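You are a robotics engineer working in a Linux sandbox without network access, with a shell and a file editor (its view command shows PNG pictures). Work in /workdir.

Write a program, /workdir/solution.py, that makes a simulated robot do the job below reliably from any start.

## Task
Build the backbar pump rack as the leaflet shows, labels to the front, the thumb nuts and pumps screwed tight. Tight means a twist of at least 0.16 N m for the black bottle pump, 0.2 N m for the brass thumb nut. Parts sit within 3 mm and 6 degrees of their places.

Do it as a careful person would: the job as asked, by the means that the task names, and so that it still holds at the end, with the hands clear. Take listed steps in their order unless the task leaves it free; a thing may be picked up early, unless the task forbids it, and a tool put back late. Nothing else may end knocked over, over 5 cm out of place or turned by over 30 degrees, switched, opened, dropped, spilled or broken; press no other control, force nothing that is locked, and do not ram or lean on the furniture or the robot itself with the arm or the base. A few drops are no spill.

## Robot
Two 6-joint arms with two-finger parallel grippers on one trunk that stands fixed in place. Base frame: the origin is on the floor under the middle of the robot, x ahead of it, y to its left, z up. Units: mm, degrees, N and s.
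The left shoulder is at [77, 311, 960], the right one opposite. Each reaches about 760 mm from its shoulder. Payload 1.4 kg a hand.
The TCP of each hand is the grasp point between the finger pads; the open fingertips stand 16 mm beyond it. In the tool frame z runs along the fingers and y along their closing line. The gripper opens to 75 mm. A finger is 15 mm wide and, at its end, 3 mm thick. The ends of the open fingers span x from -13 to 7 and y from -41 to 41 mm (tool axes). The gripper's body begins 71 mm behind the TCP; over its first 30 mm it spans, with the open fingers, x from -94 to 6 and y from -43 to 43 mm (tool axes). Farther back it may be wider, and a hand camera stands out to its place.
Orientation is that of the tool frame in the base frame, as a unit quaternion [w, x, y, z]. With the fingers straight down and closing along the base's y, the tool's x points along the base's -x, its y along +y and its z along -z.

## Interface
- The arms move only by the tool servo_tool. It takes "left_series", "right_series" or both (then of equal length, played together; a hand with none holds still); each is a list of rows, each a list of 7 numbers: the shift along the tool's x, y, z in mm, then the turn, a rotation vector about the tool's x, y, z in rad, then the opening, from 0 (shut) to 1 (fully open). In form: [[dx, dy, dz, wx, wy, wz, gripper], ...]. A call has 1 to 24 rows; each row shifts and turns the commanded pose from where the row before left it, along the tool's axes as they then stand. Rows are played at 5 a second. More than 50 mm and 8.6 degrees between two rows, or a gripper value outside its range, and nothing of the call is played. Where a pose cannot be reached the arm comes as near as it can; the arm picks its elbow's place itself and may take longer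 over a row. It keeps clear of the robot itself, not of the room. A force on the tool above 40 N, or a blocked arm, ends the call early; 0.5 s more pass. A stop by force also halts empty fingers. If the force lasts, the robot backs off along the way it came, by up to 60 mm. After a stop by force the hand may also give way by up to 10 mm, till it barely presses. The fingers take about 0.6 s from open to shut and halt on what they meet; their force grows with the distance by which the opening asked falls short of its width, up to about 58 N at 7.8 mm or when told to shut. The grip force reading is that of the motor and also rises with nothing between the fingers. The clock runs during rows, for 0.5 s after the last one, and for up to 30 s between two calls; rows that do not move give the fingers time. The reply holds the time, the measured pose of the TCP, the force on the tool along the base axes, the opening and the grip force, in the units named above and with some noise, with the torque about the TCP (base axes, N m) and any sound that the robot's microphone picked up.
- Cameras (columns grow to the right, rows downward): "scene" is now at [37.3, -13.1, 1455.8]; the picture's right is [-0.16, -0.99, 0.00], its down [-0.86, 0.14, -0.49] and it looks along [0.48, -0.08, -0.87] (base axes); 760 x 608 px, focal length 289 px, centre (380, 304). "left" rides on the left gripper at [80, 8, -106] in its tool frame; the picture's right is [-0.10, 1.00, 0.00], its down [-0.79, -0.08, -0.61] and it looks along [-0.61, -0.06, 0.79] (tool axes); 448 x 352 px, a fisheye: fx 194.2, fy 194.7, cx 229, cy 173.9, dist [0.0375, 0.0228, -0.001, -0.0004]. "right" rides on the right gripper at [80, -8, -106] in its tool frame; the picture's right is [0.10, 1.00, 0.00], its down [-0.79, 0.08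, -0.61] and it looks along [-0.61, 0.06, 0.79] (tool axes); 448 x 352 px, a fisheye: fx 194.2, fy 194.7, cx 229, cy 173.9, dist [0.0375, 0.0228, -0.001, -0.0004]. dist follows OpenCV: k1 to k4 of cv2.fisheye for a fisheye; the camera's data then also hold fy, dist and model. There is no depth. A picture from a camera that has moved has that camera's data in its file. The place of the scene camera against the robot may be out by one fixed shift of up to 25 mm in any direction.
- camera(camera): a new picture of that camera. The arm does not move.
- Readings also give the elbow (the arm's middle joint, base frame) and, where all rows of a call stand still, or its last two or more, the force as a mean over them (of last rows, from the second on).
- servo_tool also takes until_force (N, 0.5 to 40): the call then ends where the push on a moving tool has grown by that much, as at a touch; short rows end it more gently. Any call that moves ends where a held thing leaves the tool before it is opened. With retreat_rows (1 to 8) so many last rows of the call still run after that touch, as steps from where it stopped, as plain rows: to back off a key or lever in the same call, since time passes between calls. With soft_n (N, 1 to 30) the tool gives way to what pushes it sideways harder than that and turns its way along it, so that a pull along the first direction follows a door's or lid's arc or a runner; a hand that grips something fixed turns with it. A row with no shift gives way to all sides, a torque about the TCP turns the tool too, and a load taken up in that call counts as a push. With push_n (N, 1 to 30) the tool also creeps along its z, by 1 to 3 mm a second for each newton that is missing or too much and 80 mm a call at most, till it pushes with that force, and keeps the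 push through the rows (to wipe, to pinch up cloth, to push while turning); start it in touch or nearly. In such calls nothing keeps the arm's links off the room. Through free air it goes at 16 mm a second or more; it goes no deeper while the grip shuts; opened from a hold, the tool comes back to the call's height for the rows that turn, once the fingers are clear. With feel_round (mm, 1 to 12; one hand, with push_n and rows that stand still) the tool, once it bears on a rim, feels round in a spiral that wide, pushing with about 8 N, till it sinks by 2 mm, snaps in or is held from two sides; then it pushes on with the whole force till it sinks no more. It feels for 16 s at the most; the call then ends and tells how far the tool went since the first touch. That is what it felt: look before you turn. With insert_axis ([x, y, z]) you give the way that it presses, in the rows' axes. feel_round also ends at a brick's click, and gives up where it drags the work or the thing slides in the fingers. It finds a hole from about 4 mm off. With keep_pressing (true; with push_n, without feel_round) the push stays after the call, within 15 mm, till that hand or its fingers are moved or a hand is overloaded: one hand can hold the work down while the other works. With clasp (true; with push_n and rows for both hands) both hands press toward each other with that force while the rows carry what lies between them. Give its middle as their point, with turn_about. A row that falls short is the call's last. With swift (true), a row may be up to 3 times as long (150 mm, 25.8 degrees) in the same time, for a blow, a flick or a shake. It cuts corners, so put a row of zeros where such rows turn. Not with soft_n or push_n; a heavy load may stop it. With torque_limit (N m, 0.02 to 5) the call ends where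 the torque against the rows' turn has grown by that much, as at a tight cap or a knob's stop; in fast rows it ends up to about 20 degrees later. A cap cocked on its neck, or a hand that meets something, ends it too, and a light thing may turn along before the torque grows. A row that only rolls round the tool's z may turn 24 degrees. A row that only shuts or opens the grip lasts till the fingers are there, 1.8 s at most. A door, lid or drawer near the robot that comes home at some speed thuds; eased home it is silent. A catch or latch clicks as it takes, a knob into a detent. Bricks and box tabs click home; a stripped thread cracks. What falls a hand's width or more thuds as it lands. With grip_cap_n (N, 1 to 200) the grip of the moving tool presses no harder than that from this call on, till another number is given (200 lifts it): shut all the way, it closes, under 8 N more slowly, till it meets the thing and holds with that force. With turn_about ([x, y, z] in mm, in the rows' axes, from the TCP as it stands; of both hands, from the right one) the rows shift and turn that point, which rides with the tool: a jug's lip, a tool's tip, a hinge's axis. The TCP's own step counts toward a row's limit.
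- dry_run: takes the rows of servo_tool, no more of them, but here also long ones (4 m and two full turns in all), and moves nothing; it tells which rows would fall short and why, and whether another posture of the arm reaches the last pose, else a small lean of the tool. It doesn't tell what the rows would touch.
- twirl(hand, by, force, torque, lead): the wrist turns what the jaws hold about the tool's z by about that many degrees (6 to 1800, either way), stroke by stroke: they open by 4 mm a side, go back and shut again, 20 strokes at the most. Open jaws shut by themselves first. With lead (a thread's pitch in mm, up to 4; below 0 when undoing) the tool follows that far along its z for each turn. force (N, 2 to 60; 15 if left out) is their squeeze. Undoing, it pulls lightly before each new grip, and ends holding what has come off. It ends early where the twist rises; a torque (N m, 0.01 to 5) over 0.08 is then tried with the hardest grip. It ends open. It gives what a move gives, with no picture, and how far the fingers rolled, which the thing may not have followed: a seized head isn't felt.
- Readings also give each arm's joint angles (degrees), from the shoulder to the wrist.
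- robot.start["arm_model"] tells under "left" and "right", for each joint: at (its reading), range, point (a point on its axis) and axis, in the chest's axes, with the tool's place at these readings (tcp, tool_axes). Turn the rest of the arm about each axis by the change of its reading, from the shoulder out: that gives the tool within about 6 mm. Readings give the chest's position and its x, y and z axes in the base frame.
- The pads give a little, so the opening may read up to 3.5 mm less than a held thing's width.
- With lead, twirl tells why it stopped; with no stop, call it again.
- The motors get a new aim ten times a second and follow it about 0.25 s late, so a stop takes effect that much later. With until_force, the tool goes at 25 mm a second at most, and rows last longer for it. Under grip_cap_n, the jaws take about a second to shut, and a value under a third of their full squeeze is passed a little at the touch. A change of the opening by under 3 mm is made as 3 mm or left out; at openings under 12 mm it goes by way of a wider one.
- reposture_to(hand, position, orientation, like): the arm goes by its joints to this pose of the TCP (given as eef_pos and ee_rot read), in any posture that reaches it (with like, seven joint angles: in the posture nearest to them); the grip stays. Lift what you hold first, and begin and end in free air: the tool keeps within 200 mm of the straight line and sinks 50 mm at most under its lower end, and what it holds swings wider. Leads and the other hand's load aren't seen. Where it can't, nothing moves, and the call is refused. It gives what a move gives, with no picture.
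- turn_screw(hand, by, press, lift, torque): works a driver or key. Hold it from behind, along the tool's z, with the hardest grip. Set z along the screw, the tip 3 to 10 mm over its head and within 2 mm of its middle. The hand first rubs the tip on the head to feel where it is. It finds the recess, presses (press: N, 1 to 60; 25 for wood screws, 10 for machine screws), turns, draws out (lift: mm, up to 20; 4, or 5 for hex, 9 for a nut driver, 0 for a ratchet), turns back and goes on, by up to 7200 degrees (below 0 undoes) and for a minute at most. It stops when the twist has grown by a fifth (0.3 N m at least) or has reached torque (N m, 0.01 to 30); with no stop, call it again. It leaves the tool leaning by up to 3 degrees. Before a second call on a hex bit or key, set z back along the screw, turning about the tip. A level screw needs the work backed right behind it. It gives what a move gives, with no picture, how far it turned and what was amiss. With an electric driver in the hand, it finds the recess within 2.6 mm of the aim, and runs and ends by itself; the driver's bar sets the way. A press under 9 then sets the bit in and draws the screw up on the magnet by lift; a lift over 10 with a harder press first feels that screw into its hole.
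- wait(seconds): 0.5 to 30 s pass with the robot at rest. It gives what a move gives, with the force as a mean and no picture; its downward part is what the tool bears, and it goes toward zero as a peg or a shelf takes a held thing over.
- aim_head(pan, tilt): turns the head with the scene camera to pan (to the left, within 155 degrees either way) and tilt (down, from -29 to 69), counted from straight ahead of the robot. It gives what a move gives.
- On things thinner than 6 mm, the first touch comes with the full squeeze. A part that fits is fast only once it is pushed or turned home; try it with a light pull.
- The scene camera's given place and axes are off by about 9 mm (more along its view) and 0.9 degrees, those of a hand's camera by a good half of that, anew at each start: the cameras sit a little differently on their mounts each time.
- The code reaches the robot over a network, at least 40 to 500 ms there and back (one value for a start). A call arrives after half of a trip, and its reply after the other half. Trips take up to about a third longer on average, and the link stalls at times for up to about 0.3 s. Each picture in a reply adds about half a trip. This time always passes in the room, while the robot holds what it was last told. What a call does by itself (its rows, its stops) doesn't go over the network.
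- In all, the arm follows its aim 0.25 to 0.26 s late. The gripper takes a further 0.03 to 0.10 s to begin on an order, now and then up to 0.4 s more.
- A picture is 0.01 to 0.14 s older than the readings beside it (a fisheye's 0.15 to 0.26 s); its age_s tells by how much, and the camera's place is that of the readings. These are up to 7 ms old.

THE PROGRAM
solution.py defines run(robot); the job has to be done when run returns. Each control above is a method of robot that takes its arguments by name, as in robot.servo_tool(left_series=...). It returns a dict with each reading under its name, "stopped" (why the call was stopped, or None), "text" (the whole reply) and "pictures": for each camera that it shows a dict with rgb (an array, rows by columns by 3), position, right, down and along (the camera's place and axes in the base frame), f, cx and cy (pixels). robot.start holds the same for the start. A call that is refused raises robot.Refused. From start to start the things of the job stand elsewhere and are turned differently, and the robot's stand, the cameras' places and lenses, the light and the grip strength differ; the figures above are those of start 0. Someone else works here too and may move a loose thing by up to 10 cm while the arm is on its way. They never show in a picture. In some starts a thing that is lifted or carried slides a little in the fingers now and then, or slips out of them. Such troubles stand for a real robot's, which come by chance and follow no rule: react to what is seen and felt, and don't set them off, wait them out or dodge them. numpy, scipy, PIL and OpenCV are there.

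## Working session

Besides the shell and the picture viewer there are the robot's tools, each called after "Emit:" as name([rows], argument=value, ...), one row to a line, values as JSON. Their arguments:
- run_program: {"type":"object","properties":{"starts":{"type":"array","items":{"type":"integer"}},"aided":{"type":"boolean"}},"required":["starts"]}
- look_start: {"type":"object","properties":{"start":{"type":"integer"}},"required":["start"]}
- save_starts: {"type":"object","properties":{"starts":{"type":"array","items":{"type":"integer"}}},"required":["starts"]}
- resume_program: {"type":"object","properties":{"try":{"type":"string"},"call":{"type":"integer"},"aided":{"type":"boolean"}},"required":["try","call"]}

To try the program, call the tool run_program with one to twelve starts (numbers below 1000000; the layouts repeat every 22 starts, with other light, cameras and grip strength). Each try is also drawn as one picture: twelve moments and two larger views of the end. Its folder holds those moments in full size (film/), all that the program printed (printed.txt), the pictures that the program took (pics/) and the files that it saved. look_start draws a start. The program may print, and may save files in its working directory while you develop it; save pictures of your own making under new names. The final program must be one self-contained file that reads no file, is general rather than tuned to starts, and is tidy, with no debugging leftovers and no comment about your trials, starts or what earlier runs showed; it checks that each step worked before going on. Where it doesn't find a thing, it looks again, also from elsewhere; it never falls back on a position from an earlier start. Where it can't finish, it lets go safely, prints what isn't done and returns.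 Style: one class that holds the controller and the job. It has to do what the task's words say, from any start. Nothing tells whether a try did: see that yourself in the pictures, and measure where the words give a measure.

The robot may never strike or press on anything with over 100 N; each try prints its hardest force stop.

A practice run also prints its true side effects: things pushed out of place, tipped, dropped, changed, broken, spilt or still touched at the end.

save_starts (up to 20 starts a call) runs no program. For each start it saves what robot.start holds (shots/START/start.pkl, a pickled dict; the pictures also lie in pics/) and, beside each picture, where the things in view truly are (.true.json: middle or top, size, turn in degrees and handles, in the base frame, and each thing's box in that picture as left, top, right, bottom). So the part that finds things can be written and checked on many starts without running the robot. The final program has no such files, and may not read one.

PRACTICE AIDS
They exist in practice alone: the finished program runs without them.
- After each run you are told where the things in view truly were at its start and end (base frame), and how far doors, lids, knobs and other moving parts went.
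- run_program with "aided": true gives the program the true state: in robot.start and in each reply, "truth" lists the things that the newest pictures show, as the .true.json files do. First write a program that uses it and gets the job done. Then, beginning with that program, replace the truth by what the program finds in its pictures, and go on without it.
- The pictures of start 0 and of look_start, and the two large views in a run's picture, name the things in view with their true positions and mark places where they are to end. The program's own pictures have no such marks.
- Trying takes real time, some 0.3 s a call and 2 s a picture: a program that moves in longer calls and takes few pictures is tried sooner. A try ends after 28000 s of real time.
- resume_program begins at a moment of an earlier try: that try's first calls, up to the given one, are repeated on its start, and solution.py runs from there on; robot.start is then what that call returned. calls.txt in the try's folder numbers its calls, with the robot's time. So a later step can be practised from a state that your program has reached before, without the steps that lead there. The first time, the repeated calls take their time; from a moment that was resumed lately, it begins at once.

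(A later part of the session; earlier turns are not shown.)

```bash
cd /workdir; cat src/70_handling.py
```

```text
    # -------------------------------------------------------------- keeping track

    def match(self, names, views, *spreads, carried=(), least=0.3):
        """Moves parts together to where the views show them; tells whether they were seen there.

        All but the first may also shift a little by themselves. A later spread is tried if the fit is poor.
        """
        best, top = [], least
        for k, spread in enumerate(spreads):
            trials, shots = [copy_of(self.parts[name]) for name in names], [copy.copy(view) for view in views]
            loose = ([(trials, trials[0].pose, spread)] + [([trial], trial.pose, PLAY) for trial in trials[1:]]
                     + [([view], shift(*view.pose[:3, 3]), JITTER) for view in shots if len(views) > 1])
            share, count, doubt = fit(loose, trials, shots, self.blockers(*names) + list(carried))
            self.say("match", names[0], len(views), share, count.sum(), to_twist(inverse(self.parts[names[0]].pose) @ trials[0].pose), doubt[:3])
            score = share @ count / max(count.sum(), 10) - 0.08 * k
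            if score > top:
                best, top = trials, score
            if top > 0.55:
                break
        for trial in best:
            self.parts[trial.name].pose = trial.pose
        return bool(best)

    def confirm(self, name, views, spread):
        """Locates a part from some views, of which the last one has to show it by itself."""
        if not (self.match([name], views[-1:], spread * np.array([2, 2, 0.5, 0.1, 0.1, 2]))
                and self.match([name], views, (1.5, 1.5, 0.5, 0.1, 0.1, 1.5))):
            raise Trouble(f"the {name} is not where it was")

    def carried(self, hand):
        return self.tool(hand) @ self.held[hand].pose

    def holds(self, hand):
        return bool(self.held[hand]) and self.gap(hand) > max(self.held[hand].width - 4.5, 0.4)

    def has_slid(self, hand):
        held = self.held[hand]
        return (apply(inverse(held.pose), PAD) - apply(held.grip, PAD))[2] > held.how.slide or lean_of(held.grip @ held.pose) > 10

    def check_grip(self, hand, view):
        """Sees how the held part sits in the fingers; it slides down and swings more readily than it shifts."""
        held, tool = self.held[hand], view.pose @ inverse(view.mount)
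        if not self.holds(hand):
            raise Trouble(f"the {held.name} has slipped out")
        frame, trials = flat_pose(*apply(tool, PAD), yaw_of(tool @ turn(2, 90)) + 90), []
        swing = min(np.ptp(held.shape.skin, axis=0).max() / 60, 1)
        for spread in ((0.4, 0.4, 2, 0.6, 2.5 * swing, 1.5), (2, 0.6, 6, 2, 10 * swing, 3)):
            trial = Part(held.name, held.shape, tool @ held.taken)
            (share,), (count,), doubt = fit([([trial], frame, spread)], [trial], [view], self.blockers())
            self.say("in hand", held.name, share, count, to_twist(inverse(frame) @ trial.pose @ inverse(tool @ held.taken) @ frame), doubt, self.gap(hand))
            trials.append((share - 0.13 * len(trials), trial))
            if share > 0.42:
                break
        share, trial = max(trials, key=lambda pair: pair[0])
        if share < 0.2:
            raise Trouble(f"the {held.name} is not in the fingers as it was")
        held.pose = inverse(tool) @ trial.pose
        if trial is not trials[0][1]:
            held.taken = held.pose

    def sight(self, hand, host):
        """Looks at the held part, at the rack and at the part of it that is worked on."""
        for part in map(self.parts.get, self.built[1:]):  # a part's play in its seat has to be seen again and again
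            part.pose = self.place_of(part) @ from_twist(0.7 * to_twist(inverse(self.place_of(part)) @ part.pose))
        for _ in range(2):
            view, carried = self.look(hand), []
            if self.held[hand]:
                self.check_grip(hand, view)
                if self.has_slid(hand):
                    raise Trouble(f"the {self.held[hand].name} has slid in the fingers")
                carried = [Part("load", self.held[hand].shape, self.carried(hand))]
            if self.match(self.built, [view], (1.2, 1.2, 0.6, 0.12, 0.12, 0.4), (5, 5, 2, 0.3, 0.3, 1.6), carried=carried, least=0.4):
                if host != "rack":
                    self.match([host], [view], (0.6, 0.6, 0.2, 0.2, 0.2, 0.7), carried=carried)
                self.judge(hand)
                return view
        raise Trouble("the rack is not where it was")

    def viewpoints(self, hand, name, pose):
        """Tool poses from which to see a part: high above it, then on either side of the line of sight at a pose."""
        spot, others = apply(pose, PAD), self.obstacles(hand)
        azimuth, tilt, distance = grid(ROUND[::2], (10, 25, 40, 55), (55, 90, 130, 190)).T
        poses = shift(*spot) @ pointing(azimuth, tilt) @ shift(z=-distance)
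        joints, spare = self.reach(hand, poses)
        eyes, ahead = apply(poses, self.mount[hand][:3, 3]), unit(spot - apply(pose, self.mount[hand][:3, 3]))
        across, height = np.cross(ahead, unit(spot - eyes)), np.minimum(poses[:, 2, 3], eyes[:, 2] - 20)
        ease = -np.abs(joints - self.reach(hand, pose)[0]).max(1) / 180 - np.abs(joints[:, 4] - 90) ** 3 / 2e6
        worth = ease + 170 * np.linalg.norm(across, axis=1) / np.linalg.norm(spot - eyes, axis=1)
        planes = np.concatenate([p.planes(3) for p in others if p.name != name])

        def best(worth, allowed):
            return list(itertools.islice((i for i in np.argsort(-worth) if allowed[i] and spare[i] > 8
                                          and not hidden(spot[None], eyes[i], planes, own=True)[0]
                                          and clearance(self.riding(hand), poses[[i]], others)[0] > 18
                                          and self.arm_gap(hand, joints[i], others) > 10), 1))

        sides = sorted(best(worth, across[:, 2] > 0.25) + best(worth, across[:, 2] < -0.25),
                       key=lambda i: np.abs(joints[i] - self.joints(hand)).max())
        return poses[best(ease + np.minimum(height, 160) / 40 - distance / 200, height > 80) + sides]

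    # -------------------------------------------------------------- taking

    def staleness(self, name, hand, grips):
        """A penalty for grips like those that have been tried already."""
        return sum((5 * np.exp(-np.abs(grips[:, :3, 2] - tried.grip[:3, 2]).sum(1) / 0.5)
                    for tried in self.tried if (tried.name, tried.hand) == (name, hand)), np.zeros(len(grips)))

    def plan(self, parts, goals, how):
        """The best way, of those not tried in vain, by which one of some like parts gets to one of the goal poses."""
        options = []
        for part, hand, (k, goal) in itertools.product(parts, SIDE, enumerate(goals)):
            take, put = part.pose @ how.grips, goal @ shift(z=how.depth if how.torque else 0) @ how.grips
            last = goal @ flat_pose(0, 0, how.depth - 3, -FIRST_TWIST) @ how.grips if how.torque else put
            poses = np.stack([take, shift(z=15) @ take @ shift(z=-25), shift(z=how.lift) @ take, last, last @ shift(z=-30),
                              shift(z=how.depth + how.over + how.tail + 18) @ goal @ how.grips, put], 1)
            joints, spare = self.reach(hand, poses)
            ease = (-10 * np.exp(-spare[:, [0, 3, 6]].min(1).clip(0) / 30) - 6 * np.exp(-spare.min(1).clip(0) / 8)
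                    - how.penalties - lean_of(goal) / 3 - np.abs(joints[..., 4] - 90).max(1) ** 3 / 1e5
                    - self.staleness(part.name, hand, how.grips))
            options += [(ease[i], part, hand, k, i, poses[i], joints[i]) for i in np.flatnonzero(spare.min(1) > 2)]
        best, top = None, -np.inf
        for ease, part, hand, k, i, poses, joints in sorted(options, key=lambda o: -o[0]):
            if ease + 10 <= top:
                break
            others = self.others(part.name)
            gripper = Part("gripper", gripper_shape(round(how.openings[i]), 2), np.eye(4))
            planes = np.concatenate([p.planes() for p in others])
            ease -= 3 * sum(hidden(apply(pose, [PAD]), apply(pose, self.mount[hand][:3, 3]), planes, own=True)[0] for pose in poses[[0, 6]])
            if ease + 10 <= top:
                continue
            room = min(10, *clearance([gripper], shift(z=7) @ poses, others), *(self.arm_gap(hand, q, others) for q in joints[[0, 3]]))
            if (room > 1 and ease + room > top and clearance([gripper], poses[[0, 1, 3, 4]], others).min() > 0.5
                    and self.can_close(Part(part.name, part.shape, inverse(how.grips[i])), how.widths[i])):
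                best, top = Plan(part.name, hand, how.grips[i], how.widths[i], how.openings[i], k, ease + room), ease + room
                self.report = np.array([top, room, self.reach(hand, poses)[1].min(), self.reach(hand, poses[[0, 6]])[1].min()])
        return best

    @staticmethod
    def can_close(held, width):
        return clearance([Part("gripper", gripper_shape(round(width + 4)), np.eye(4))], [np.eye(4)], [held], floor=False)[0] > 0.5

    def use(self, hand):
        """Parks the other hand, out of this one's way."""
        for other in SIDE:
            if other != hand and np.abs(self.joints(other) - PARKED).max() > 6:
                self.park(other)

    def take(self, plan):
        """Picks a part up."""
        name, hand, grip, width = plan[:4]
        part, how, views = self.parts[name], HANDLING[kind_of(name)], []
        self.say("plan", name, hand, self.report, yaw_of(part.pose @ grip @ turn(2, 180)), 180 - lean_of(grip), width)
        self.use(hand)
        self.opening[hand] = plan.opening
        for pose in self.viewpoints(hand, name, part.pose @ grip):
            self.travel(hand, pose)
            views.append(self.look(hand))
            self.confirm(name, views, 1.5 if len(views) == 1 else 1)
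        self.travel(hand, shift(z=15) @ part.pose @ grip @ shift(z=-25))
        self.glide(hand, shift(z=13) @ part.pose @ grip, 8)
        self.match([name], views[-2:] + [self.look(hand)], (1.5, 1.5, 0.5, 0.1, 0.1, 1.5))
        self.tried.append(plan)
        self.settle(hand, part.pose @ grip, PAD, 1.5, hover=10)
        if self.settle(hand, part.pose @ grip, PAD, 1.2) > 4.5:
            raise Trouble(f"the fingers don't get round the {name}")
        seat = inverse(self.tool(hand)) @ part.pose
        self.set_opening(hand, 0, grip_cap_n=how.force)
        self.say("closed", self.gap(hand), self.reply[f"{hand}_finger_force"])
        if not max(width - 4.5, 0.4) < self.gap(hand) < width + 3:
            raise Trouble(f"the fingers missed the {name}")
        held = self.held[hand] = Part(name, part.shape, shift(y=-apply(seat @ grip, PAD)[1]) @ seat)
        held.taken, held.source, held.how, held.seat, held.to_go = held.pose, part.pose, how, None, 0
        held.grip, held.width, held.opening = grip, width, plan.opening
        del self.parts[name]
        self.glide(hand, shift(z=how.lift) @ self.tool(hand), 8)
        self.check_grip(hand, self.look(hand))

    # -------------------------------------------------------------- putting

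    def move_part(self, hand, pose, step=3, **options):
        self.glide(hand, pose @ inverse(self.held[hand].pose), step, **options)

    def hover(self, hand, pose, enough):
        """Brings the held part to where a dip takes it to a pose."""
        held = self.held[hand]
        length = np.ptp(held.shape.skin[:, 1])
        return self.settle(hand, pose @ inverse(held.pose), held.pose[:3, 3], enough, 9 + held.how.over, length * (length > 40))

    def enter(self, hand):
        """Feels for the mouth of its place with the held part, touch by touch, till the part goes in."""
        held, how, rim = self.held[hand], self.held[hand].how, [0.2]

        def past_mouth():
            return (self.carried(hand) - self.place_of(held))[:3, 3] - how.depth * Z

        for touch, spot in enumerate(landing_spots(how)):
            offset = shift(*apply(turn(2, yaw_of(self.tool(hand) @ turn(2, 90)) - 90), np.r_[spot, how.depth]))
            self.hover(hand, offset @ self.place_of(held), 1.5 * how.slack)
            self.sight(hand, held.host)
            goal, inside = self.place_of(held), max(np.percentile(rim, 60) - 1.4, -2.3)
            error = self.hover(hand, offset @ goal, 0.45 * how.slack)
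            for _ in range(2):
                self.dip(hand, held.pose[:3, 3], past_mouth()[2] + 5.5)
                if past_mouth()[2] < inside - 0.8 or self.trailing(hand)[1] > 1.1:
                    break
            self.say("touched", touch, spot, error, apply(turn(2, -yaw_of(self.tool(hand) @ turn(2, 90)) + 90), past_mouth()), self.trailing(hand))
            if past_mouth()[2] > inside and not how.torque:
                self.wiggle(hand, shift(z=-5) @ offset @ goal)
                self.say("wiggled", apply(turn(2, -yaw_of(self.tool(hand) @ turn(2, 90)) + 90), past_mouth()))
            rim.append(past_mouth()[2])
            if rim[-1] < inside and np.linalg.norm(past_mouth()[:2]) < 4 + how.slack + 0.1 * touch:
                if self.take_thread(hand) if how.torque else self.lower(hand, goal):
                    self.say("entered", touch, apply(turn(2, -yaw_of(self.tool(hand) @ turn(2, 90)) + 90), past_mouth()))
                    return
                if not how.torque:
                    self.move_part(hand, shift(z=how.depth + how.over + 3) @ goal, free=False)
            for _ in range(3):
                if past_mouth()[2] < how.over + 5:
                    self.dip(hand, held.pose[:3, 3], past_mouth()[2] - how.over - 11)
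        raise Trouble(f"the {held.name} doesn't go in")

    def wiggle(self, hand, pose):
        """Presses the held part toward a pose while turning it to and fro."""
        held = self.held[hand]
        swing = np.degrees(4 / np.ptp(held.shape.skin[:, 1])) * np.array([0.5, 1, 0.3, -0.4, -1, -0.4, 0])
        self.follow(hand, pose @ turn(2, swing) @ inverse(held.pose), free=False)

    def take_thread(self, hand):
        """Twists the held part, and tries by a light pull whether its thread has taken.

        A pump ends facing the way that it faced when the thread took, so it is started a second time from the front.
        """
        held, start = self.held[hand], self.carried(hand)
        stages = [0, -FIRST_TWIST] + [-yaw_of(inverse(self.place_of(held)) @ start), -FIRST_TWIST] * bool(held.how.tail)
        for first, last in zip(stages, stages[1:]):
            self.follow(hand, shift(z=-2) @ start @ turn(2, np.linspace(first, last, 10)[1:]) @ inverse(held.pose), free=False)
            self.say("stage", yaw_of(inverse(self.place_of(held)) @ self.carried(hand)), (self.carried(hand) - start)[:3, 3], self.trailing(hand))
        twisted = self.carried(hand)
        self.say("twisted", (twisted - start)[:3, 3])
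        if np.linalg.norm((twisted - start)[:2, 3]) < 4.5:
            self.move_part(hand, shift(z=9.5) @ twisted, 3.5, free=False)
            rise = (self.carried(hand) - twisted)[2, 3]
            self.say("pulled", rise, self.reply[f"{hand}_ft_force"])
            if rise < 5:
                return True
        self.move_part(hand, shift(z=14) @ twisted, 4)
        self.move_part(hand, shift(z=14) @ start)
        return False

    def lower(self, hand, goal):
        """Lowers the held part from the mouth of its place; tells whether it gets to its seat."""
        stalls, fall = 0, self.held[hand].how.fall
        for _ in range(18):
            off = (self.carried(hand) - goal)[:3, 3]
            aim = shift(*off[:2] / 2, max(off[2] - 9, -3)) @ goal
            if stalls:
                self.wiggle(hand, aim)
            else:
                self.move_part(hand, aim, 2, free=False)
            left = (self.carried(hand) - goal)[2, 3]
            self.say("lowered", to_twist(inverse(goal) @ self.carried(hand)), self.trailing(hand))
            stalls = (stalls + 1) * (left > off[2] - 1.5)
            if left < 1.2 or stalls > 2 * (left > fall):
                break
        return left < fall and np.linalg.norm((self.carried(hand) - goal)[:2, 3]) < 3 + fall / 2

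    def release(self, hand):
        """Opens the fingers, once the arm has stopped pushing or pulling, so that it doesn't spring away."""
        held = self.held[hand]
        self.drive(hand, [self.joints(hand)], free=False)
        held.pose, self.parts[held.name], self.held[hand] = self.carried(hand), held, None
        self.set_opening(hand, held.opening)

    def withdraw(self, hand):
        self.glide(hand, shift(z=6) @ self.tool(hand) @ shift(z=-30), 8)

    def place_of(self, part):
        """Where a part belongs; one that has taken its thread is as far up as it still has to go."""
        return self.parts[part.host].pose @ part.seat @ flat_pose(0, 0, max(part.to_go, 0) / 360 * part.how.pitch, part.to_go)

    def put(self, hand):
        """Carries the held part to its place, and sets it in."""
        held, how = self.held[hand], self.held[hand].how

        def over(height):
            return shift(z=how.depth + how.over + height) @ self.place_of(held) @ inverse(held.pose)

        self.travel(hand, shift(-how.aside) @ over(how.tail + 12 if how.tail else 24))
        self.sight(hand, held.host)
        if how.aside:
            self.travel(hand, over(22))
        for height in (how.tail + 6, how.tail - 20, 12) if how.tail else (12,):
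            self.glide(hand, over(height), 6)
        self.enter(hand)

    def seated(self, name, views):
        """Whether the views show a part that was let go in its place."""
        part = self.parts[name]
        place = part.pose = self.place_of(part)
        seen = self.match([name], views, (0.7, 0.7, 1.5, 0.7, 0.7, 0.7), (2, 2, 4, 2.5, 2.5, 3))
        return seen and np.linalg.norm((part.pose - place)[:3, 3]) < 4 and lean_of(part.pose) < 5

    def lift_clear(self, hand):
        """Lifts the hand straight up till it is clear of everything, as far as the arm reaches."""
        poses = shift(z=np.arange(0, 141, 5.0)) @ self.tool(hand)
        poses = poses[:1 + np.cumprod(self.reach(hand, poses[1:])[1] > 0).sum()]
        gaps = clearance(self.riding(hand), poses, self.obstacles(hand), 9)
        self.drive(hand, self.reach(hand, poses[:gaps.argmax() + 1])[0])

    def set_down(self, hand, pose):
        """Stands the held part on the table or on its support."""
        held, how = self.held[hand], self.held[hand].how
        self.travel(hand, shift(z=how.lift + 4) @ pose @ inverse(held.pose))
        with contextlib.suppress(Trouble):
            self.check_grip(hand, self.look(hand))
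        for spot in landing_spots(how)[6:16]:
            self.hover(hand, shift(*spot, how.lift - how.over - 14) @ pose, 0.8)
            if self.lower(hand, shift(*spot) @ pose):
                self.release(hand)
                held.pose = flat_pose(*held.pose[:2, 3], pose[2, 3], yaw_of(held.pose))
                return self.withdraw(hand)
            self.move_part(hand, shift(z=how.lift) @ pose, 5)
        raise Trouble(f"the {held.name} can't be set down")

    # -------------------------------------------------------------- screwing

    def free_opening(self, name):
        """The opening at which the fingers pass all round a part."""
        return round(2 * np.linalg.norm(self.parts[name].shape.skin[:, :2], axis=1).max() + 10)

    def sweep(self, name, place):
        """The hand and the grips, from first to last, of the best clockwise stroke round a place."""
        how, others, axis = HANDLING[kind_of(name)], self.others(name), shift(*place[:3, 3])
        wide, narrow = (Part("gripper", gripper_shape(w, 3), np.eye(4)) for w in (self.free_opening(name), round(how.widths[0] + 12)))
        best, top = None, -np.inf
        for hand, row in itertools.product(SIDE, np.flatnonzero(TILTS >= 25)):
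            grips = how.grips[row::len(TILTS)][::-1]
            poses = axis @ grips
            joints, spare = self.reach(hand, np.stack([poses, shift(z=12) @ poses], 1))
            good = (spare.min(1) > 12) & (np.abs(joints[:, 0, 4] - 90) < 68)
            good[good] = clearance([wide], RAISED @ poses[good], others) > 2.5
            good[good] = clearance([narrow], shift(z=3) @ poses[good], others) > 2.5
            good[good] = [self.arm_gap(hand, q, others) > 3 for q in joints[good, 0]]
            runs = ndimage.label(good)[0]
            run = np.flatnonzero(good & (runs == np.argmax(np.bincount(runs, good))))
            run = run[max(len(run) - 19, 0) // 2:][:19]
            if len(run) < 4:
                continue
            worth = (len(run) - 6 * np.exp(-spare[run, 0].min() / 25) - row / 10
                     - 2 * self.staleness(f"turning {name}", hand, grips[run]).mean())
            if how.tail:  # a stroke has to take the nozzle past a finger, and one has to be left at the end
                worth += (2 * min(len(run) - 1 - np.ptp(nozzle_zone(grips[0])) / STEP, 4)
                          + 2 * min(len(run) - 1 - first_grip(poses[run], place), 4) - 0.5 * len(run))
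            if worth > top:
                best, top = (hand, grips[run]), worth
                self.report = np.array([len(run), spare[run].min(), len(run) - 1 - np.ptp(nozzle_zone(grips[0])) / STEP, len(run) - 1 - first_grip(poses[run], place)])
        if best is None:
            raise Trouble(f"no room to turn the {name}")
        return best

    def circle(self, hand, poses, index, wide, narrow=None):
        """Opens the fingers and takes them round a part to one of some poses; with narrow they come down there to grip."""
        now = np.argmax(poses[:, :3, 2] @ self.tool(hand)[:3, 2])
        steps = np.linspace(now, index, (abs(index - now) + 3) // 2).round().astype(int)
        rows = [(self.joints(hand), opening) for opening in (0, self.gap(hand) + 10) if self.opening[hand] == 0]
        rows += [(joints, wide) for joints in self.reach(hand, RAISED @ poses[steps])[0]]
        if narrow:
            rows += zip(self.reach(hand, shift(z=np.array([3, 0])) @ poses[index])[0], (wide, narrow))
        path, openings = zip(*rows)
        self.drive(hand, np.array(path), openings=openings, swift=True)

    def twist(self, hand, poses, how):
        """Turns what the fingers have closed on as the poses turn; gives the angle, and whether it met its torque."""
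        start = self.tool(hand)
        poses = shift(*-start[:3, 1] * apply(inverse(start) @ poses[0], PAD)[1]) @ poses
        sink = shift(z=-how.pitch * STEP / 360 * np.arange(1, len(poses)))
        try:
            self.follow(hand, sink @ poses[1:] @ inverse(poses[0]) @ start, free=False, torque_limit=how.torque)
            stopped = self.reply[f"{hand}_wrist_torque"][2] > how.torque + 0.1
            self.say("turned", self.trailing(hand), self.reply[f"{hand}_wrist_torque"], self.reply[f"{hand}_ft_force"], self.gap(hand))
        except Stopped as stop:
            stopped = "torque" in str(stop) or "left the tool" in str(stop)
            if not stopped:
                raise
        return max(-wrap(yaw_of(self.tool(hand) @ inverse(start))) - 5 * stopped, 0), stopped

    def screw(self, name):
        """Turns a part that has taken its thread, stroke by stroke, till it has twice met its torque at the thread's end."""
        part, how = self.parts[name], HANDLING[kind_of(name)]
        hand, grips = self.sweep(name, self.parts[part.host].pose @ part.seat)
        self.tried.append(Plan(f"turning {name}", hand, grips[len(grips) // 2], *[None] * 4))
        self.say("sweep", hand, self.report, wrap(yaw_of(grips[0]) + 180), 180 - lean_of(grips[0]))

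        def ring():
            part.pose = self.place_of(part)
            return shift(*part.pose[:3, 3]) @ grips

        front, opening, width = np.abs(grips[:, 1, 2]).argmin(), self.free_opening(name), how.widths[0]
        self.use(hand)
        self.opening[hand] = opening
        self.travel(hand, RAISED @ ring()[front] @ shift(z=-32))
        self.glide(hand, RAISED @ ring()[front], 5)
        stops = misses = 0
        for count in range(int(2 * how.turns * 360 / STEP / (len(grips) - 1)) + 10):
            if stops or misses or count % 3 == 0 or how.tail and part.to_go < 200:
                if count:
                    self.circle(hand, ring(), front, opening)
                view = self.sight(hand, part.host)
                if how.tail:
                    ring()
                    reckoned = part.pose
                    self.match([name], [view], (0.5, 0.5, 0.7, 0, 0, 14 if stops or misses else 5))
                    part.to_go += yaw_of(inverse(reckoned) @ part.pose)
            poses = ring()
            if stops >= 2 and part.to_go < (25 if how.tail else 450):
                self.mark(f"{name} tight", hand=hand, grips=grips)
                return self.withdraw(hand)
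            if stops == 4:
                break
            first = first_grip(poses, part.pose) if how.tail else 0
            self.circle(hand, poses, first, opening, width + 12)
            self.settle(hand, poses[first], PAD, 2.5)
            self.set_opening(hand, 0, grip_cap_n=how.force)
            self.say("stroke", count, first, (self.tool(hand) - poses[first])[:3, 3], part.to_go, self.gap(hand), self.tru(name), self.tru("rack"))
            misses = (misses + 1) * (not width - 4.5 < self.gap(hand) < width + 1)
            if misses >= 3 and self.gap(hand) < width:
                self.built.remove(name)
                self.lost.add(name)
                raise Trouble(f"the {name} is not on its thread")
            if misses == 0 or misses > 1 and self.gap(hand) > width:
                angle = 45 if stops else max(part.to_go, 0) + 105 / how.pitch
                angle, stopped = self.twist(hand, poses[first:][:int(angle / STEP) + 1], how)
                self.say("stroke turned", angle, stopped)
                part.to_go, stops = part.to_go - angle, (stops + 1) * stopped
        raise Trouble(f"the {name} doesn't get tight")

    def mark(self, name, **values):
        pass

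    def judge(self, hand):
        pass
```

```bash
cd /workdir; cat tools/devmix.py 2>/dev/null || ls tools; cat build.sh
```

```text
import pickle, time, traceback, os, glob
np.set_printoptions(precision=2, suppress=True, linewidth=170)
class Spy:
    """dev only: records every call"""
    def __init__(s, robot):
        s.r=robot; s.start=robot.start; s.Refused=robot.Refused; s.n=0; s.calls=[]; s.truth=robot.start.get('truth'); s.t=0
    def __getattr__(s, name):
        def f(**kw):
            r=getattr(s.r,name)(**kw); s.n+=1
            if r.get('truth'): s.truth=r['truth']
            s.t=r.get('time_s',s.t)
            s.calls.append((s.n,name,kw,{k:v for k,v in r.items() if k not in('pictures','text','truth')}))
            extra=[l[:200] for l in r['text'].split('\n') if name!='camera' and l.strip() and not l.startswith(('time_s','left_','right_','chest','head pan')) and 'joints allow' not in l]
            if r.get('stopped') or extra: log('   [call',s.n,'stopped:',r.get('stopped'),extra,']')
            return r
        return f
LOG=[None];T0=time.time()
def log(*a):
    if LOG[0] is None: LOG[0]=open('log.txt','w')
    print(*[x.round(2) if isinstance(x,np.ndarray) else round(float(x),2) if isinstance(x,(float,np.floating)) else x for x in a],file=LOG[0],flush=True)
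def slim(v):
    return {k:(cv2.imencode('.png',x)[1] if k=='rgb' else copy.deepcopy(x)) for k,x in v.__dict__.items()}
def fat(d):
    v=View.__new__(View);v.__dict__.update(d);v.rgb=cv2.imdecode(d['rgb'],1);return v
class Dev(RackBuilder):
    def __init__(s, robot):
        s.views=[]; s.marks={}; s.drives=[]; s.live=[]; spy=Spy(robot)
        if 'left' not in (spy.start.get('pictures') or {}) or 'right' not in spy.start['pictures']:
            old=pickle.load(open('/workdir/shots/0/start.pkl','rb'));spy.start={**old,**spy.start,'pictures':old['pictures']}
        super().__init__(spy)
    def look(s, *a, **k):
        v=super().look(*a, **k); s.note(v); return v
    def note(s,v):
        v.call=s.robot.n; v.truth=s.robot.truth; s.views.append(slim(v)); s.live.append(v) if not s.parts else None
    def note_drive(s,hand,path,run,side,free):
        s.drives.append((s.robot.n,hand,s.read_joints(hand),s.trailing(hand),run,side,free,s.friction[hand].edges.copy(),np.array(path),s.joints(hand),s.held[hand] and s.held[hand].name))
    def say(s,*w): log('%d %.0f'%(s.robot.n,s.robot.t),*w)
    def mark(s,name,/,**k):
        s.marks[name]=(s.robot.n,s.getstate(),k);log('MARK',name,'call',s.robot.n)
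    def restore(s,run,name):
        L=pickle.load(open(f'/workdir/runs/{run}/log.pkl','rb'));n,S,k=L['marks'][name];s.setstate(S);s.robot.n=n;return k
    def true(s,name):
        return [t for t in s.robot.truth if name in t['name']]
    PEEK=False
    def truly(s,name):
        if not (s.robot.truth and s.PEEK): return ''
        h=next((h for h in SIDE if s.held[h]),None) or max(SIDE,key=lambda h:np.abs(s.joints(h)-PARKED).max())
        s.look(h);return s.tru(name)
    MID={'nut':(0,0,6.3),'pump':(-5.6,0,-27),'bottle':(0,0,61.3),'keeper':(0,0,2.3),'pan':(0,0,7.8),'grate':(0,0,12.3),'tag':(0,0,18),'rack':(0,0,61)}
    def pick(s,name,pose):
        w=name.split();key={'nut':'thumb nut','pump':'bottle pump','keeper':'keeper','rack':'pump rack','pan':'drip pan'}.get(w[0],w[0]);kind=w[-1]
        T=[t for t in s.true(key) if kind.isdigit() or kind in t['name']]
        at=apply(inverse(s.base['left']),pose[:3,3])
        return min(T,key=lambda t:np.linalg.norm(t['centre']-at)) if T else None
    def where(s,name):
        h=next((h for h in SIDE if s.held[h] and s.held[h].name==name),None)
        return s.carried(h) if h else s.parts[name].pose
    def tru(s,name):
        if not s.robot.truth: return ''
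        t=s.pick(name,s.where(name));return t and '<%d %d %d y%d t%d>'%(*t['centre'],t['yaw'],t['tilt'])
    def judge(s,hand):
        """true minus estimated place of the held part against the rack"""
        if not (s.robot.truth and s.held[hand]): return
        n=s.held[hand].name;t=s.pick(n,s.carried(hand));r=s.pick('rack',s.parts['rack'].pose)
        if not(t and r): return
        R=flat_pose(*(r['centre']-61*Z),r['yaw']+90);e=inverse(s.parts['rack'].pose)@s.carried(hand)
        log('   ERR',n,(apply(inverse(R),t['centre'])-apply(e,s.MID[kind_of(n)])).round(1),'tilt',t['tilt'],round(lean_of(e),1),'az',round(wrap(yaw_of(s.tool(hand))+180)),'rack',r['centre'],r['yaw'])
    def save(s):
        pickle.dump(dict(views=[slim(v) for v in s.live]+s.views[len(s.live):],drives=s.drives,calls=s.robot.calls,state=s.getstate(),marks=s.marks),open('log.pkl','wb'))
    def getstate(s):
        st={k:x for k,x in s.__dict__.items() if k not in('robot','reply','views','live','drives','marks','parts','held')}
        st['tried']=[tuple(p) for p in s.tried]
        st['friction']={h:f.__dict__ for h,f in s.friction.items()}
        enc=lambda p:p and {**p.__dict__,'how':None,'shape':next(k for k,x in SHAPES.items() if x is p.shape)}
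        return copy.deepcopy((st,{k:enc(p) for k,p in s.parts.items()},{k:enc(p) for k,p in s.held.items()},{k:x for k,x in s.reply.items() if k not in('pictures','text')}))
    def setstate(s,S):
        def dec(d):
            if not d: return None
            p=Part.__new__(Part);p.__dict__.update(d);p.shape=SHAPES[d['shape']];p.how=next((HANDLING[k] for k in HANDLING if k in p.name),None);return p
        s.built=['rack'];fr=s.friction;s.__dict__.update(S[0]);[fr[h].__dict__.update(f) for h,f in S[0].get('friction',{}).items()];s.friction=fr;s.tried=[Plan(*p) for p in S[0].get('tried',[]) if len(p)==len(Plan._fields)];s.parts={k:dec(d) for k,d in S[1].items() if k!='table'};s.held={k:dec(d) for k,d in S[2].items()};s.reply=S[3]
import resource,re
def START():
    import json
    T=json.load(open('/workdir/tools/starts.json'));k=min(T,key=lambda k:np.linalg.norm(np.subtract(T[k],FIRST[0])))
    return int(k) if np.linalg.norm(np.subtract(T[k],FIRST[0]))<2 else -1
FIRST=[None]
def run(robot):
    FIRST[0]=robot.start['left_eef_pos']
    d=Dev(robot)
    try: job(d)
    finally: d.save(); log('cpu',time.process_time(),'robot',d.robot.t,'calls',d.robot.n,'rss',resource.getrusage(0).ru_maxrss//1000,'wall',time.time()-T0)
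#!/bin/bash
# build.sh            -> final solution.py ;  build.sh exp.py -> dev version with job(d)
cd /workdir
if [ $# -eq 0 ]; then cat src/*.py > solution.py; else cat src/*.py tools/devmix.py "$@" > solution.py; fi
cat src/*.py > tools/lib.py
python3 -m py_compile solution.py
```

```bash
cd /workdir; for s in 0 1 2 3; do echo "=== $s"; grep -n -E "stage|PUMP|FAILED|TROUBLE|twisted|pulled|touched|entered|stroke turned|plan " runs/037_start$s/log.txt | cut -c1-210 | head -60; done
```

```text
=== 0
18:43 71 plan green bottle left [ 8.92 10.   63.26 68.77] -35.21 75.0 23.0
39:69 142 plan green bottle right [ 8.91 10.   63.26 68.63] 37.81 45.0 23.0
65:95 192 touched 0 [-0.4  0. ] 0.54 [-0.88  0.32 -2.62] [-0.15  1.04 -0.08  0.07 -0.16 -0.11]
69:98 197 entered 0 [  0.74   0.56 -20.47]
72:102 200 plan pump 3 left [ 2.71  8.6  21.26 46.66] -15.8 70.0 32.0
92:121 239 TROUBLE the rack is not where it was
100:125 241 TROUBLE the rack is not where it was
131:186 347 plan pump 3 left [-0.78 10.   23.79 34.11] -8.04 75.0 32.0
150:203 380 TROUBLE the rack is not where it was
158:207 382 TROUBLE the rack is not where it was
189:268 487 plan pump 3 right [-1.62  8.2  12.66 14.92] 28.59 65.0 32.0
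215:296 540 touched 0 [-0.7  0. ] 0.59 [-0.44  0.1  -4.01] [ 0.1   1.04 -0.1  -0.23  0.01  0.03]
216:297 543 stage -52.59 [ 0.41 -1.88 -1.47] [ 0.46  0.99 -0.76  0.91  0.48  0.79]
217:298 545 stage 0.12 [-1.06 -0.73 -1.89] [-0.18  1.2  -0.96  0.87 -0.32 -0.33]
218:299 548 stage -53.1 [ 0.85 -2.12 -1.22] [ 0.35  0.84 -0.74  1.22 -0.16  0.52]
219:299 548 twisted [ 0.85 -2.12 -1.22]
220:300 549 pulled 4.03 [2.0, 0.2, -3.8]
221:300 549 entered 0 [ 1.25 -1.7  -1.2 ]
229:309 570 stroke turned 127.49 False
233:312 580 stroke turned 127.48 False
237:315 591 stroke turned 127.66 False
244:320 603 stroke turned 127.83 False
249:324 613 stroke turned 105.36 False
253:327 623 stroke turned 127.78 False
260:332 634 stroke turned 127.82 False
268:338 647 stroke turned 105.31 False
276:346 661 stroke turned 68.48 True
283:353 669 stroke turned 0.9 True
288:PUMP -8 -13.02 <611 -106 831 y-103 t0> <617 -107 809 y91 t0>
290:356 672 plan purple tag left [ 7.2   9.91 46.   48.1 ] -5.0 30.0 50.0
308:374 709 plan nut 1 left [ 4.91  8.77 31.08 36.14] -104.99 45.0 25.5
323:387 732 plan pump 2 left [ 7.1   9.29 26.57 65.96] 0.1 55.0 32.0
340:402 763 plan purple bottle left [ 8.15 10.   66.54 75.28] 13.45 55.0 23.0
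=== 1
18:43 77 plan green bottle left [ 7.42 10.   40.51 51.52] 58.84 45.0 23.0
45:68 147 touched 0 [-0.4  0. ] 0.58 [-1.12 -0.02 -1.23] [-0.08  1.42 -0.41 -0.11 -0.07  0.11]
49:71 152 entered 0 [  0.29  -0.2  -19.99]
52:75 155 plan pump 1 left [ 5.18  8.37 28.67 42.45] -29.41 50.0 32.0
80:99 206 touched 0 [-0.7  0. ] 0.23 [-0.6   0.01 -4.71] [-0.06  0.97 -0.36  0.09 -0.05 -0.1 ]
81:100 208 stage -60.55 [-0.14 -0.28 -0.6 ] [-0.25  1.63 -1.93  1.39 -0.43 -1.  ]
82:101 211 stage -0.32 [ 0.21 -2.33  0.7 ] [ 0.23  1.16 -0.83  0.84  0.51  0.57]
83:102 213 stage -60.82 [-0.51 -2.7  -0.42] [-0.37  1.42 -1.71  1.67 -0.08 -1.09]
84:102 213 twisted [-0.51 -2.7  -0.42]
85:103 215 pulled 8.01 [1.1, -1.1, -0.9]
101:115 236 touched 1 [-0.7  0. ] 1.47 [ 1.09 -1.51 -0.96] [ 0.05  1.35 -0.47  0.93  0.36  0.12]
112:122 248 touched 2 [-2.26  0.  ] 0.51 [-2.82  0.19 -0.43] [ 0.02  1.51 -0.54  0.39 -0.07  0.1 ]
120:126 253 touched 3 [0.86 0.  ] 0.44 [ 0.69  0.46 -4.83] [ 0.11  0.85 -0.16  0.13  0.02  0.07]
121:127 255 stage -59.39 [ 0.02  0.06 -0.37] [-0.29  1.24 -1.04  0.9  -0.55 -0.73]
122:128 258 stage 0.02 [-1.01  0.7   1.2 ] [ 0.35  1.59 -1.31  0.82  0.55  0.54]
123:129 260 stage -59.59 [ 0.04 -0.5  -0.46] [-0.17  1.43 -1.75  1.82  0.06 -0.79]
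124:129 260 twisted [ 0.04 -0.5  -0.46]
125:130 262 pulled 8.12 [3.1, -2.2, -1.0]
138:139 277 touched 4 [-0.7  1.2] 0.46 [-0.86  0.92 -2.52] [ 0.13  1.21 -0.49  0.31  0.28  0.02]
139:140 280 stage -60.3 [ 1.69 -0.89 -1.21] [-0.27  1.42 -2.04  2.32 -0.32 -0.78]
140:141 282 stage -0.06 [ 0.22 -0.5   2.4 ] [ 0.31  1.41 -1.09  0.98  0.52  0.62]
141:142 285 stage -60.43 [ 1.47 -1.24 -2.03] [-0.33  1.32 -1.99  2.28 -0.33 -0.63]
142:142 285 twisted [ 1.47 -1.24 -2.03]
143:143 286 pulled 8.19 [-4.1, 1.4, -2.5]
159:158 308 TROUBLE the rack is not where it was
183:183 352 touched 0 [-0.7  0. ] 2.1 [ 3.05  1.53 -3.7 ] [0.1  1.07 0.05 1.62 0.43 0.05]
184:184 355 stage -59.06 [ 0.75 -0.29 -0.99] [-0.16  1.39 -0.98  2.3   0.17 -0.49]
185:185 358 stage -0.07 [ 0.38 -0.05 -0.55] [ 0.41  1.43 -0.88  2.09  1.03  0.63]
186:186 360 stage -59.15 [ 0.49 -0.32 -0.92] [-0.23  1.5  -1.12  2.32  0.03 -0.31]
187:186 360 twisted [ 0.49 -0.32 -0.92]
188:187 361 pulled 9.7 [8.0, -4.9, -0.8]
206:202 389 touched 1 [-0.7  0. ] 0.97 [ 1.57  0.03 -0.34] [ 0.09  1.17  0.04  0.33  0.31 -0.04]
216:207 396 touched 2 [-2.26  0.  ] 0.4 [-0.72  0.24 -0.12] [ 0.01  1.12  0.11  0.14  0.34 -0.16]
224:211 402 touched 3 [0.86 0.  ] 0.18 [ 0.17  0.22 -4.37] [ 0.05  1.09 -0.47  0.17  0.28 -0.13]
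225:212 405 stage -59.86 [ 1.33  0.36 -0.81] [-0.15  1.32 -1.36  1.42 -0.16 -0.67]
226:213 408 stage 0.11 [ 0.41 -0.63 -0.97] [ 0.32  1.08 -1.01  1.16  0.58  0.37]
227:214 410 stage -59.92 [ 1.68 -1.01 -0.82] [-0.3   0.71 -0.01  0.35 -0.38 -0.59]
228:214 410 twisted [ 1.68 -1.01 -0.82]
229:215 412 pulled 7.28 [1.9, -1.2, -2.3]
242:224 427 touched 4 [-0.7  1.2] 0.87 [ 0.77  0.25 -1.25] [ 0.04  1.16 -0.09  0.35  0.3   0.07]
253:230 436 touched 5 [-0.7 -1.2] 0.37 [-0.93 -0.28 -3.26] [-0.06  1.04 -0.24  0.18  0.23 -0.05]
254:231 439 stage -59.72 [ 0.97 -1.76 -2.28] [-0.35  0.61 -0.46  0.82  0.01 -0.66]
255:232 441 stage 0.36 [ 0.14 -1.05  0.78] [ 0.24  1.21 -1.03  0.96  0.51  0.13]
256:233 444 stage -59.66 [ 0.55 -1.83 -2.31] [-0.36  1.09 -1.53  1.81  0.02 -0.8 ]
257:233 444 twisted [ 0.55 -1.83 -2.31]
258:234 445 pulled 9.17 [3.9, -2.6, -1.1]
272:244 463 touched 6 [-0.7  0. ] 0.78 [-0.14 -0.09 -4.39] [ 0.12  0.75 -0.19  0.26  0.51 -0.25]
273:245 466 stage -60.39 [ 1.32 -2.47  0.01] [-0.4   1.03 -0.98  0.89 -0.15 -1.14]
274:246 468 stage 0.07 [ 1.1  -1.72  2.03] [ 0.31  1.26 -1.15  0.8   0.77  0.32]
275:247 471 stage -60.64 [ 0.67 -2.58 -0.91] [-0.43  1.22 -1.6   1.33 -0.06 -0.86]
276:247 471 twisted [ 0.67 -2.58 -0.91]
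277:248 472 pulled 12.96 [5.8, -4.3, -0.9]
301:290 534 touched 7 [-2.26  0.  ] 2.95 [ 7.25  0.55 15.63] [ 0.15  2.39  0.34  1.88  0.39 -0.04]
326:353 618 touched 8 [0.86 0.  ] 3.43 [10.45  0.53 16.9 ] [ 0.11  2.64  0.21  2.07  0.35 -0.19]
328:359 625 TROUBLE something holds the left arm up
338:392 673 TROUBLE something holds the left arm up
356:413 707 TROUBLE the pump 1 has slid in the fingers
367:450 760 TROUBLE something holds the left arm up
375:472 788 TROUBLE something holds the left arm up
384:498 822 TROUBLE something holds the left arm up
=== 2
18:43 78 plan green bottle left [ 5.64 10.   28.15 37.73] -74.69 50.0 23.0
45:66 142 touched 0 [-0.4  0. ] 0.93 [-1.09 -0.41 -1.96] [ 0.04  1.18 -0.63  0.25 -0.01 -0.04]
49:69 148 entered 0 [ -0.23   0.54 -19.18]
52:73 151 plan pump 3 left [ 5.32  8.14 35.75 54.81] -22.71 55.0 32.0
72:102 209 TROUBLE something holds the left arm up
89:115 234 touched 0 [-0.7  0. ] 0.62 [-0.74 -0.21 -3.9 ] [ 0.06  0.94 -0.34 -0.16  0.04 -0.01]
90:115 234 TROUBLE the left arm can't reach that far
123:180 356 plan pump 2 left [ 4.29  7.1  35.56 54.69] -22.09 55.0 32.0
150:203 404 touched 0 [-0.7  0. ] 0.51 [-1.87 -0.68 -4.63] [-0.03  0.94 -0.4  -0.06 -0.08  0.09]
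151:203 404 TROUBLE the left arm can't reach that far
166:213 426 touched 0 [-0.7  0. ] 0.52 [-1.89 -0.27 -5.88] [-0.04  0.88 -0.54  0.26 -0.02  0.08]
167:213 426 TROUBLE the left arm can't reach that far
201:275 542 plan pump 1 left [ 4.53  7.27 29.66 51.47] -14.57 55.0 32.0
230:303 600 touched 0 [-0.7  0. ] 0.39 [-1.42 -0.2  -4.47] [ 0.08  0.78 -0.56  0.4   0.04  0.23]
231:304 603 stage -74.99 [ 0.09 -0.1   1.77] [-0.28  2.39 -3.77  2.49 -0.95 -0.43]
232:305 607 stage 0.16 [0.66 0.08 1.35] [ 0.25  1.03 -1.34  1.3   0.37  0.74]
233:306 611 stage -75.33 [0.75 0.31 1.46] [-0.17  0.3   0.43 -0.12 -0.71  0.15]
234:306 611 twisted [0.75 0.31 1.46]
235:307 612 pulled 18.37 [-0.3, -0.6, -1.4]
244:315 624 touched 1 [-0.7  0. ] 0.15 [-1.07 -0.13 -3.33] [ 0.07  0.61 -0.38  0.18  0.11  0.35]
245:316 627 stage -74.5 [-1.12  0.34  3.26] [-0.3   2.9  -4.76  2.64 -1.03 -0.12]
246:317 631 stage 0.25 [ 3.14 -0.91  6.48] [ 0.34  1.05 -1.08  1.52  0.37  0.78]
247:318 634 stage -74.37 [-1.1   1.05  3.3 ] [-0.16  3.43 -5.95  3.43 -0.76 -0.35]
248:318 634 twisted [-1.1   1.05  3.3 ]
249:319 636 pulled 17.98 [1.9, -0.4, -2.5]
259:332 653 touched 2 [-2.26  0.  ] 0.35 [-3.16 -0.23 -3.54] [-0.    0.75 -0.21  0.12  0.01  0.  ]
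260:333 656 stage -75.76 [-0.84  0.01  1.58] [-0.34  3.75 -6.44  3.64 -0.98 -0.51]
261:334 660 stage 0.01 [-0.57 -0.39 -0.19] [ 0.16  1.01 -1.49  1.38  0.45  0.4 ]
262:335 664 stage -75.89 [-0.97 -0.1   2.51] [-0.26  3.53 -5.9   3.29 -0.63 -0.47]
263:335 664 twisted [-0.97 -0.1   2.51]
264:336 666 pulled 9.18 [6.4, -2.6, -1.5]
276:350 686 touched 3 [0.86 0.  ] 0.72 [-0.34 -0.21 -3.3 ] [ 0.08  0.82 -0.15 -0.18  0.08  0.01]
277:350 686 TROUBLE the left arm can't reach that far
292:361 710 touched 0 [-0.7  0. ] 0.59 [-1.68 -0.63 -3.17] [-0.04  1.05 -0.36  0.01  0.07 -0.02]
293:362 712 stage -74.18 [ 0.75  0.48 -1.96] [-0.2   1.78 -2.85  1.85 -0.62 -0.36]
294:363 716 stage -0.04 [ 0.42 -1.14 -0.06] [ 0.17  0.83 -0.59  0.49  0.52  0.53]
295:364 718 stage -74.27 [ 1.22  0.31 -1.25] [-0.17  1.3  -1.78  1.3  -0.51 -0.27]
296:364 718 twisted [ 1.22  0.31 -1.25]
297:365 720 pulled 12.44 [6.6, -2.8, -0.5]
305:375 733 touched 1 [-0.7  0. ] 0.51 [-2.04 -0.51 -3.91] [-0.05  1.02 -0.26 -0.1  -0.02  0.02]
306:376 735 stage -75.77 [-4.08  1.68 -1.31] [-0.28  4.58 -8.16  4.61 -0.53 -0.41]
307:377 740 stage -0.03 [-0.45 -0.11 -2.81] [ 0.19  0.95 -1.31  1.13  0.54  0.5 ]
308:378 744 stage -75.66 [-4.05  2.24 -1.5 ] [-0.24  2.87 -4.63  2.56 -0.59 -0.46]
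309:378 744 twisted [-4.05  2.24 -1.5 ]
320:386 758 touched 2 [-2.26  0.  ] 0.72 [-2.27  0.3  -5.31] [ 0.05  0.8  -0.28  0.1   0.12  0.02]
321:387 761 stage -73.57 [ 0.71  0.5  -0.13] [-0.26  2.7  -4.3   2.67 -0.87 -0.53]
322:388 764 stage -0.17 [ 1.35 -1.43  0.87] [ 0.26  1.   -0.93  1.13  0.8   0.55]
323:389 766 stage -73.71 [ 1.8  -0.18  0.26] [-0.27  2.43 -3.78  2.65 -0.82 -0.36]
324:389 766 twisted [ 1.8  -0.18  0.26]
325:390 768 pulled 9.65 [-2.6, 0.3, 0.5]
326:396 774 TROUBLE something holds the left arm up
362:461 893 plan pump 3 left [ 2.6   8.93 25.39 40.21] 0.45 60.0 32.0
392:490 956 touched 0 [-0.7  0. ] 0.24 [-1.37 -0.26 -3.35] [ 0.02  1.   -0.22  0.01  0.15  0.03]
393:491 959 stage -75.1 [-0.64  0.69 -2.59] [-0.26  1.01 -1.08  0.7  -0.55 -0.44]
394:492 963 stage -0.32 [-1.91 -0.95 -2.18] [ 0.06  1.08 -1.31  1.07  0.55  0.79]
395:493 967 stage -75.28 [-1.14  0.57 -2.76] [-0.25  1.1  -1.38  0.95 -0.36 -0.35]
396:493 967 twisted [-1.14  0.57 -2.76]
397:494 969 pulled 3.3 [2.5, -1.7, -1.2]
398:494 969 entered 0 [-3.65 -4.44 -2.81]
418:516 1017 TROUBLE the pump 3 is not on its thread
=== 3
18:43 91 plan green bottle left [ 6.4  10.   48.74 56.7 ] 41.37 60.0 23.0
47:70 172 touched 0 [-0.4  0. ] 0.66 [-0.65 -0.39 -0.06] [-0.06  1.54 -0.62  0.25 -0.2   0.01]
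54:76 184 entered 0 [  2.14   1.97 -19.28]
57:80 188 plan pump 3 left [ 5.79  8.83 25.08 50.45] -7.79 55.0 32.0
77:107 252 TROUBLE something holds the left arm up
81:110 256 TROUBLE the pump 3 has slid in the fingers
98:127 294 TROUBLE the left arm can't reach that far
130:188 428 plan pump 2 left [ 4.58  7.17 39.34 56.35] -22.3 55.0 32.0
156:213 488 TROUBLE the pump 2 has slid in the fingers
321:378 863 TROUBLE the pump 2 can't be set down
454:510 1160 TROUBLE the pump 2 can't be set down
464:519 1176 TROUBLE the left arm can't reach that far
478:532 1205 TROUBLE the left arm can't reach that far
480:FAILED the left arm can't reach that far
482:532 1205 plan purple tag left [ 6.33  9.89 35.16 38.33] 18.63 30.0 50.0
497:543 1228 plan nut 1 left [ 2.07  7.92 20.94 20.94] -104.99 45.0 25.5
511:553 1251 plan pump 1 left [ 8.11  8.98 54.79 81.47] -7.48 45.0 32.0
529:574 1310 plan purple bottle left [ 5.74 10.   45.82 49.53] 23.0 65.0 23.0
```

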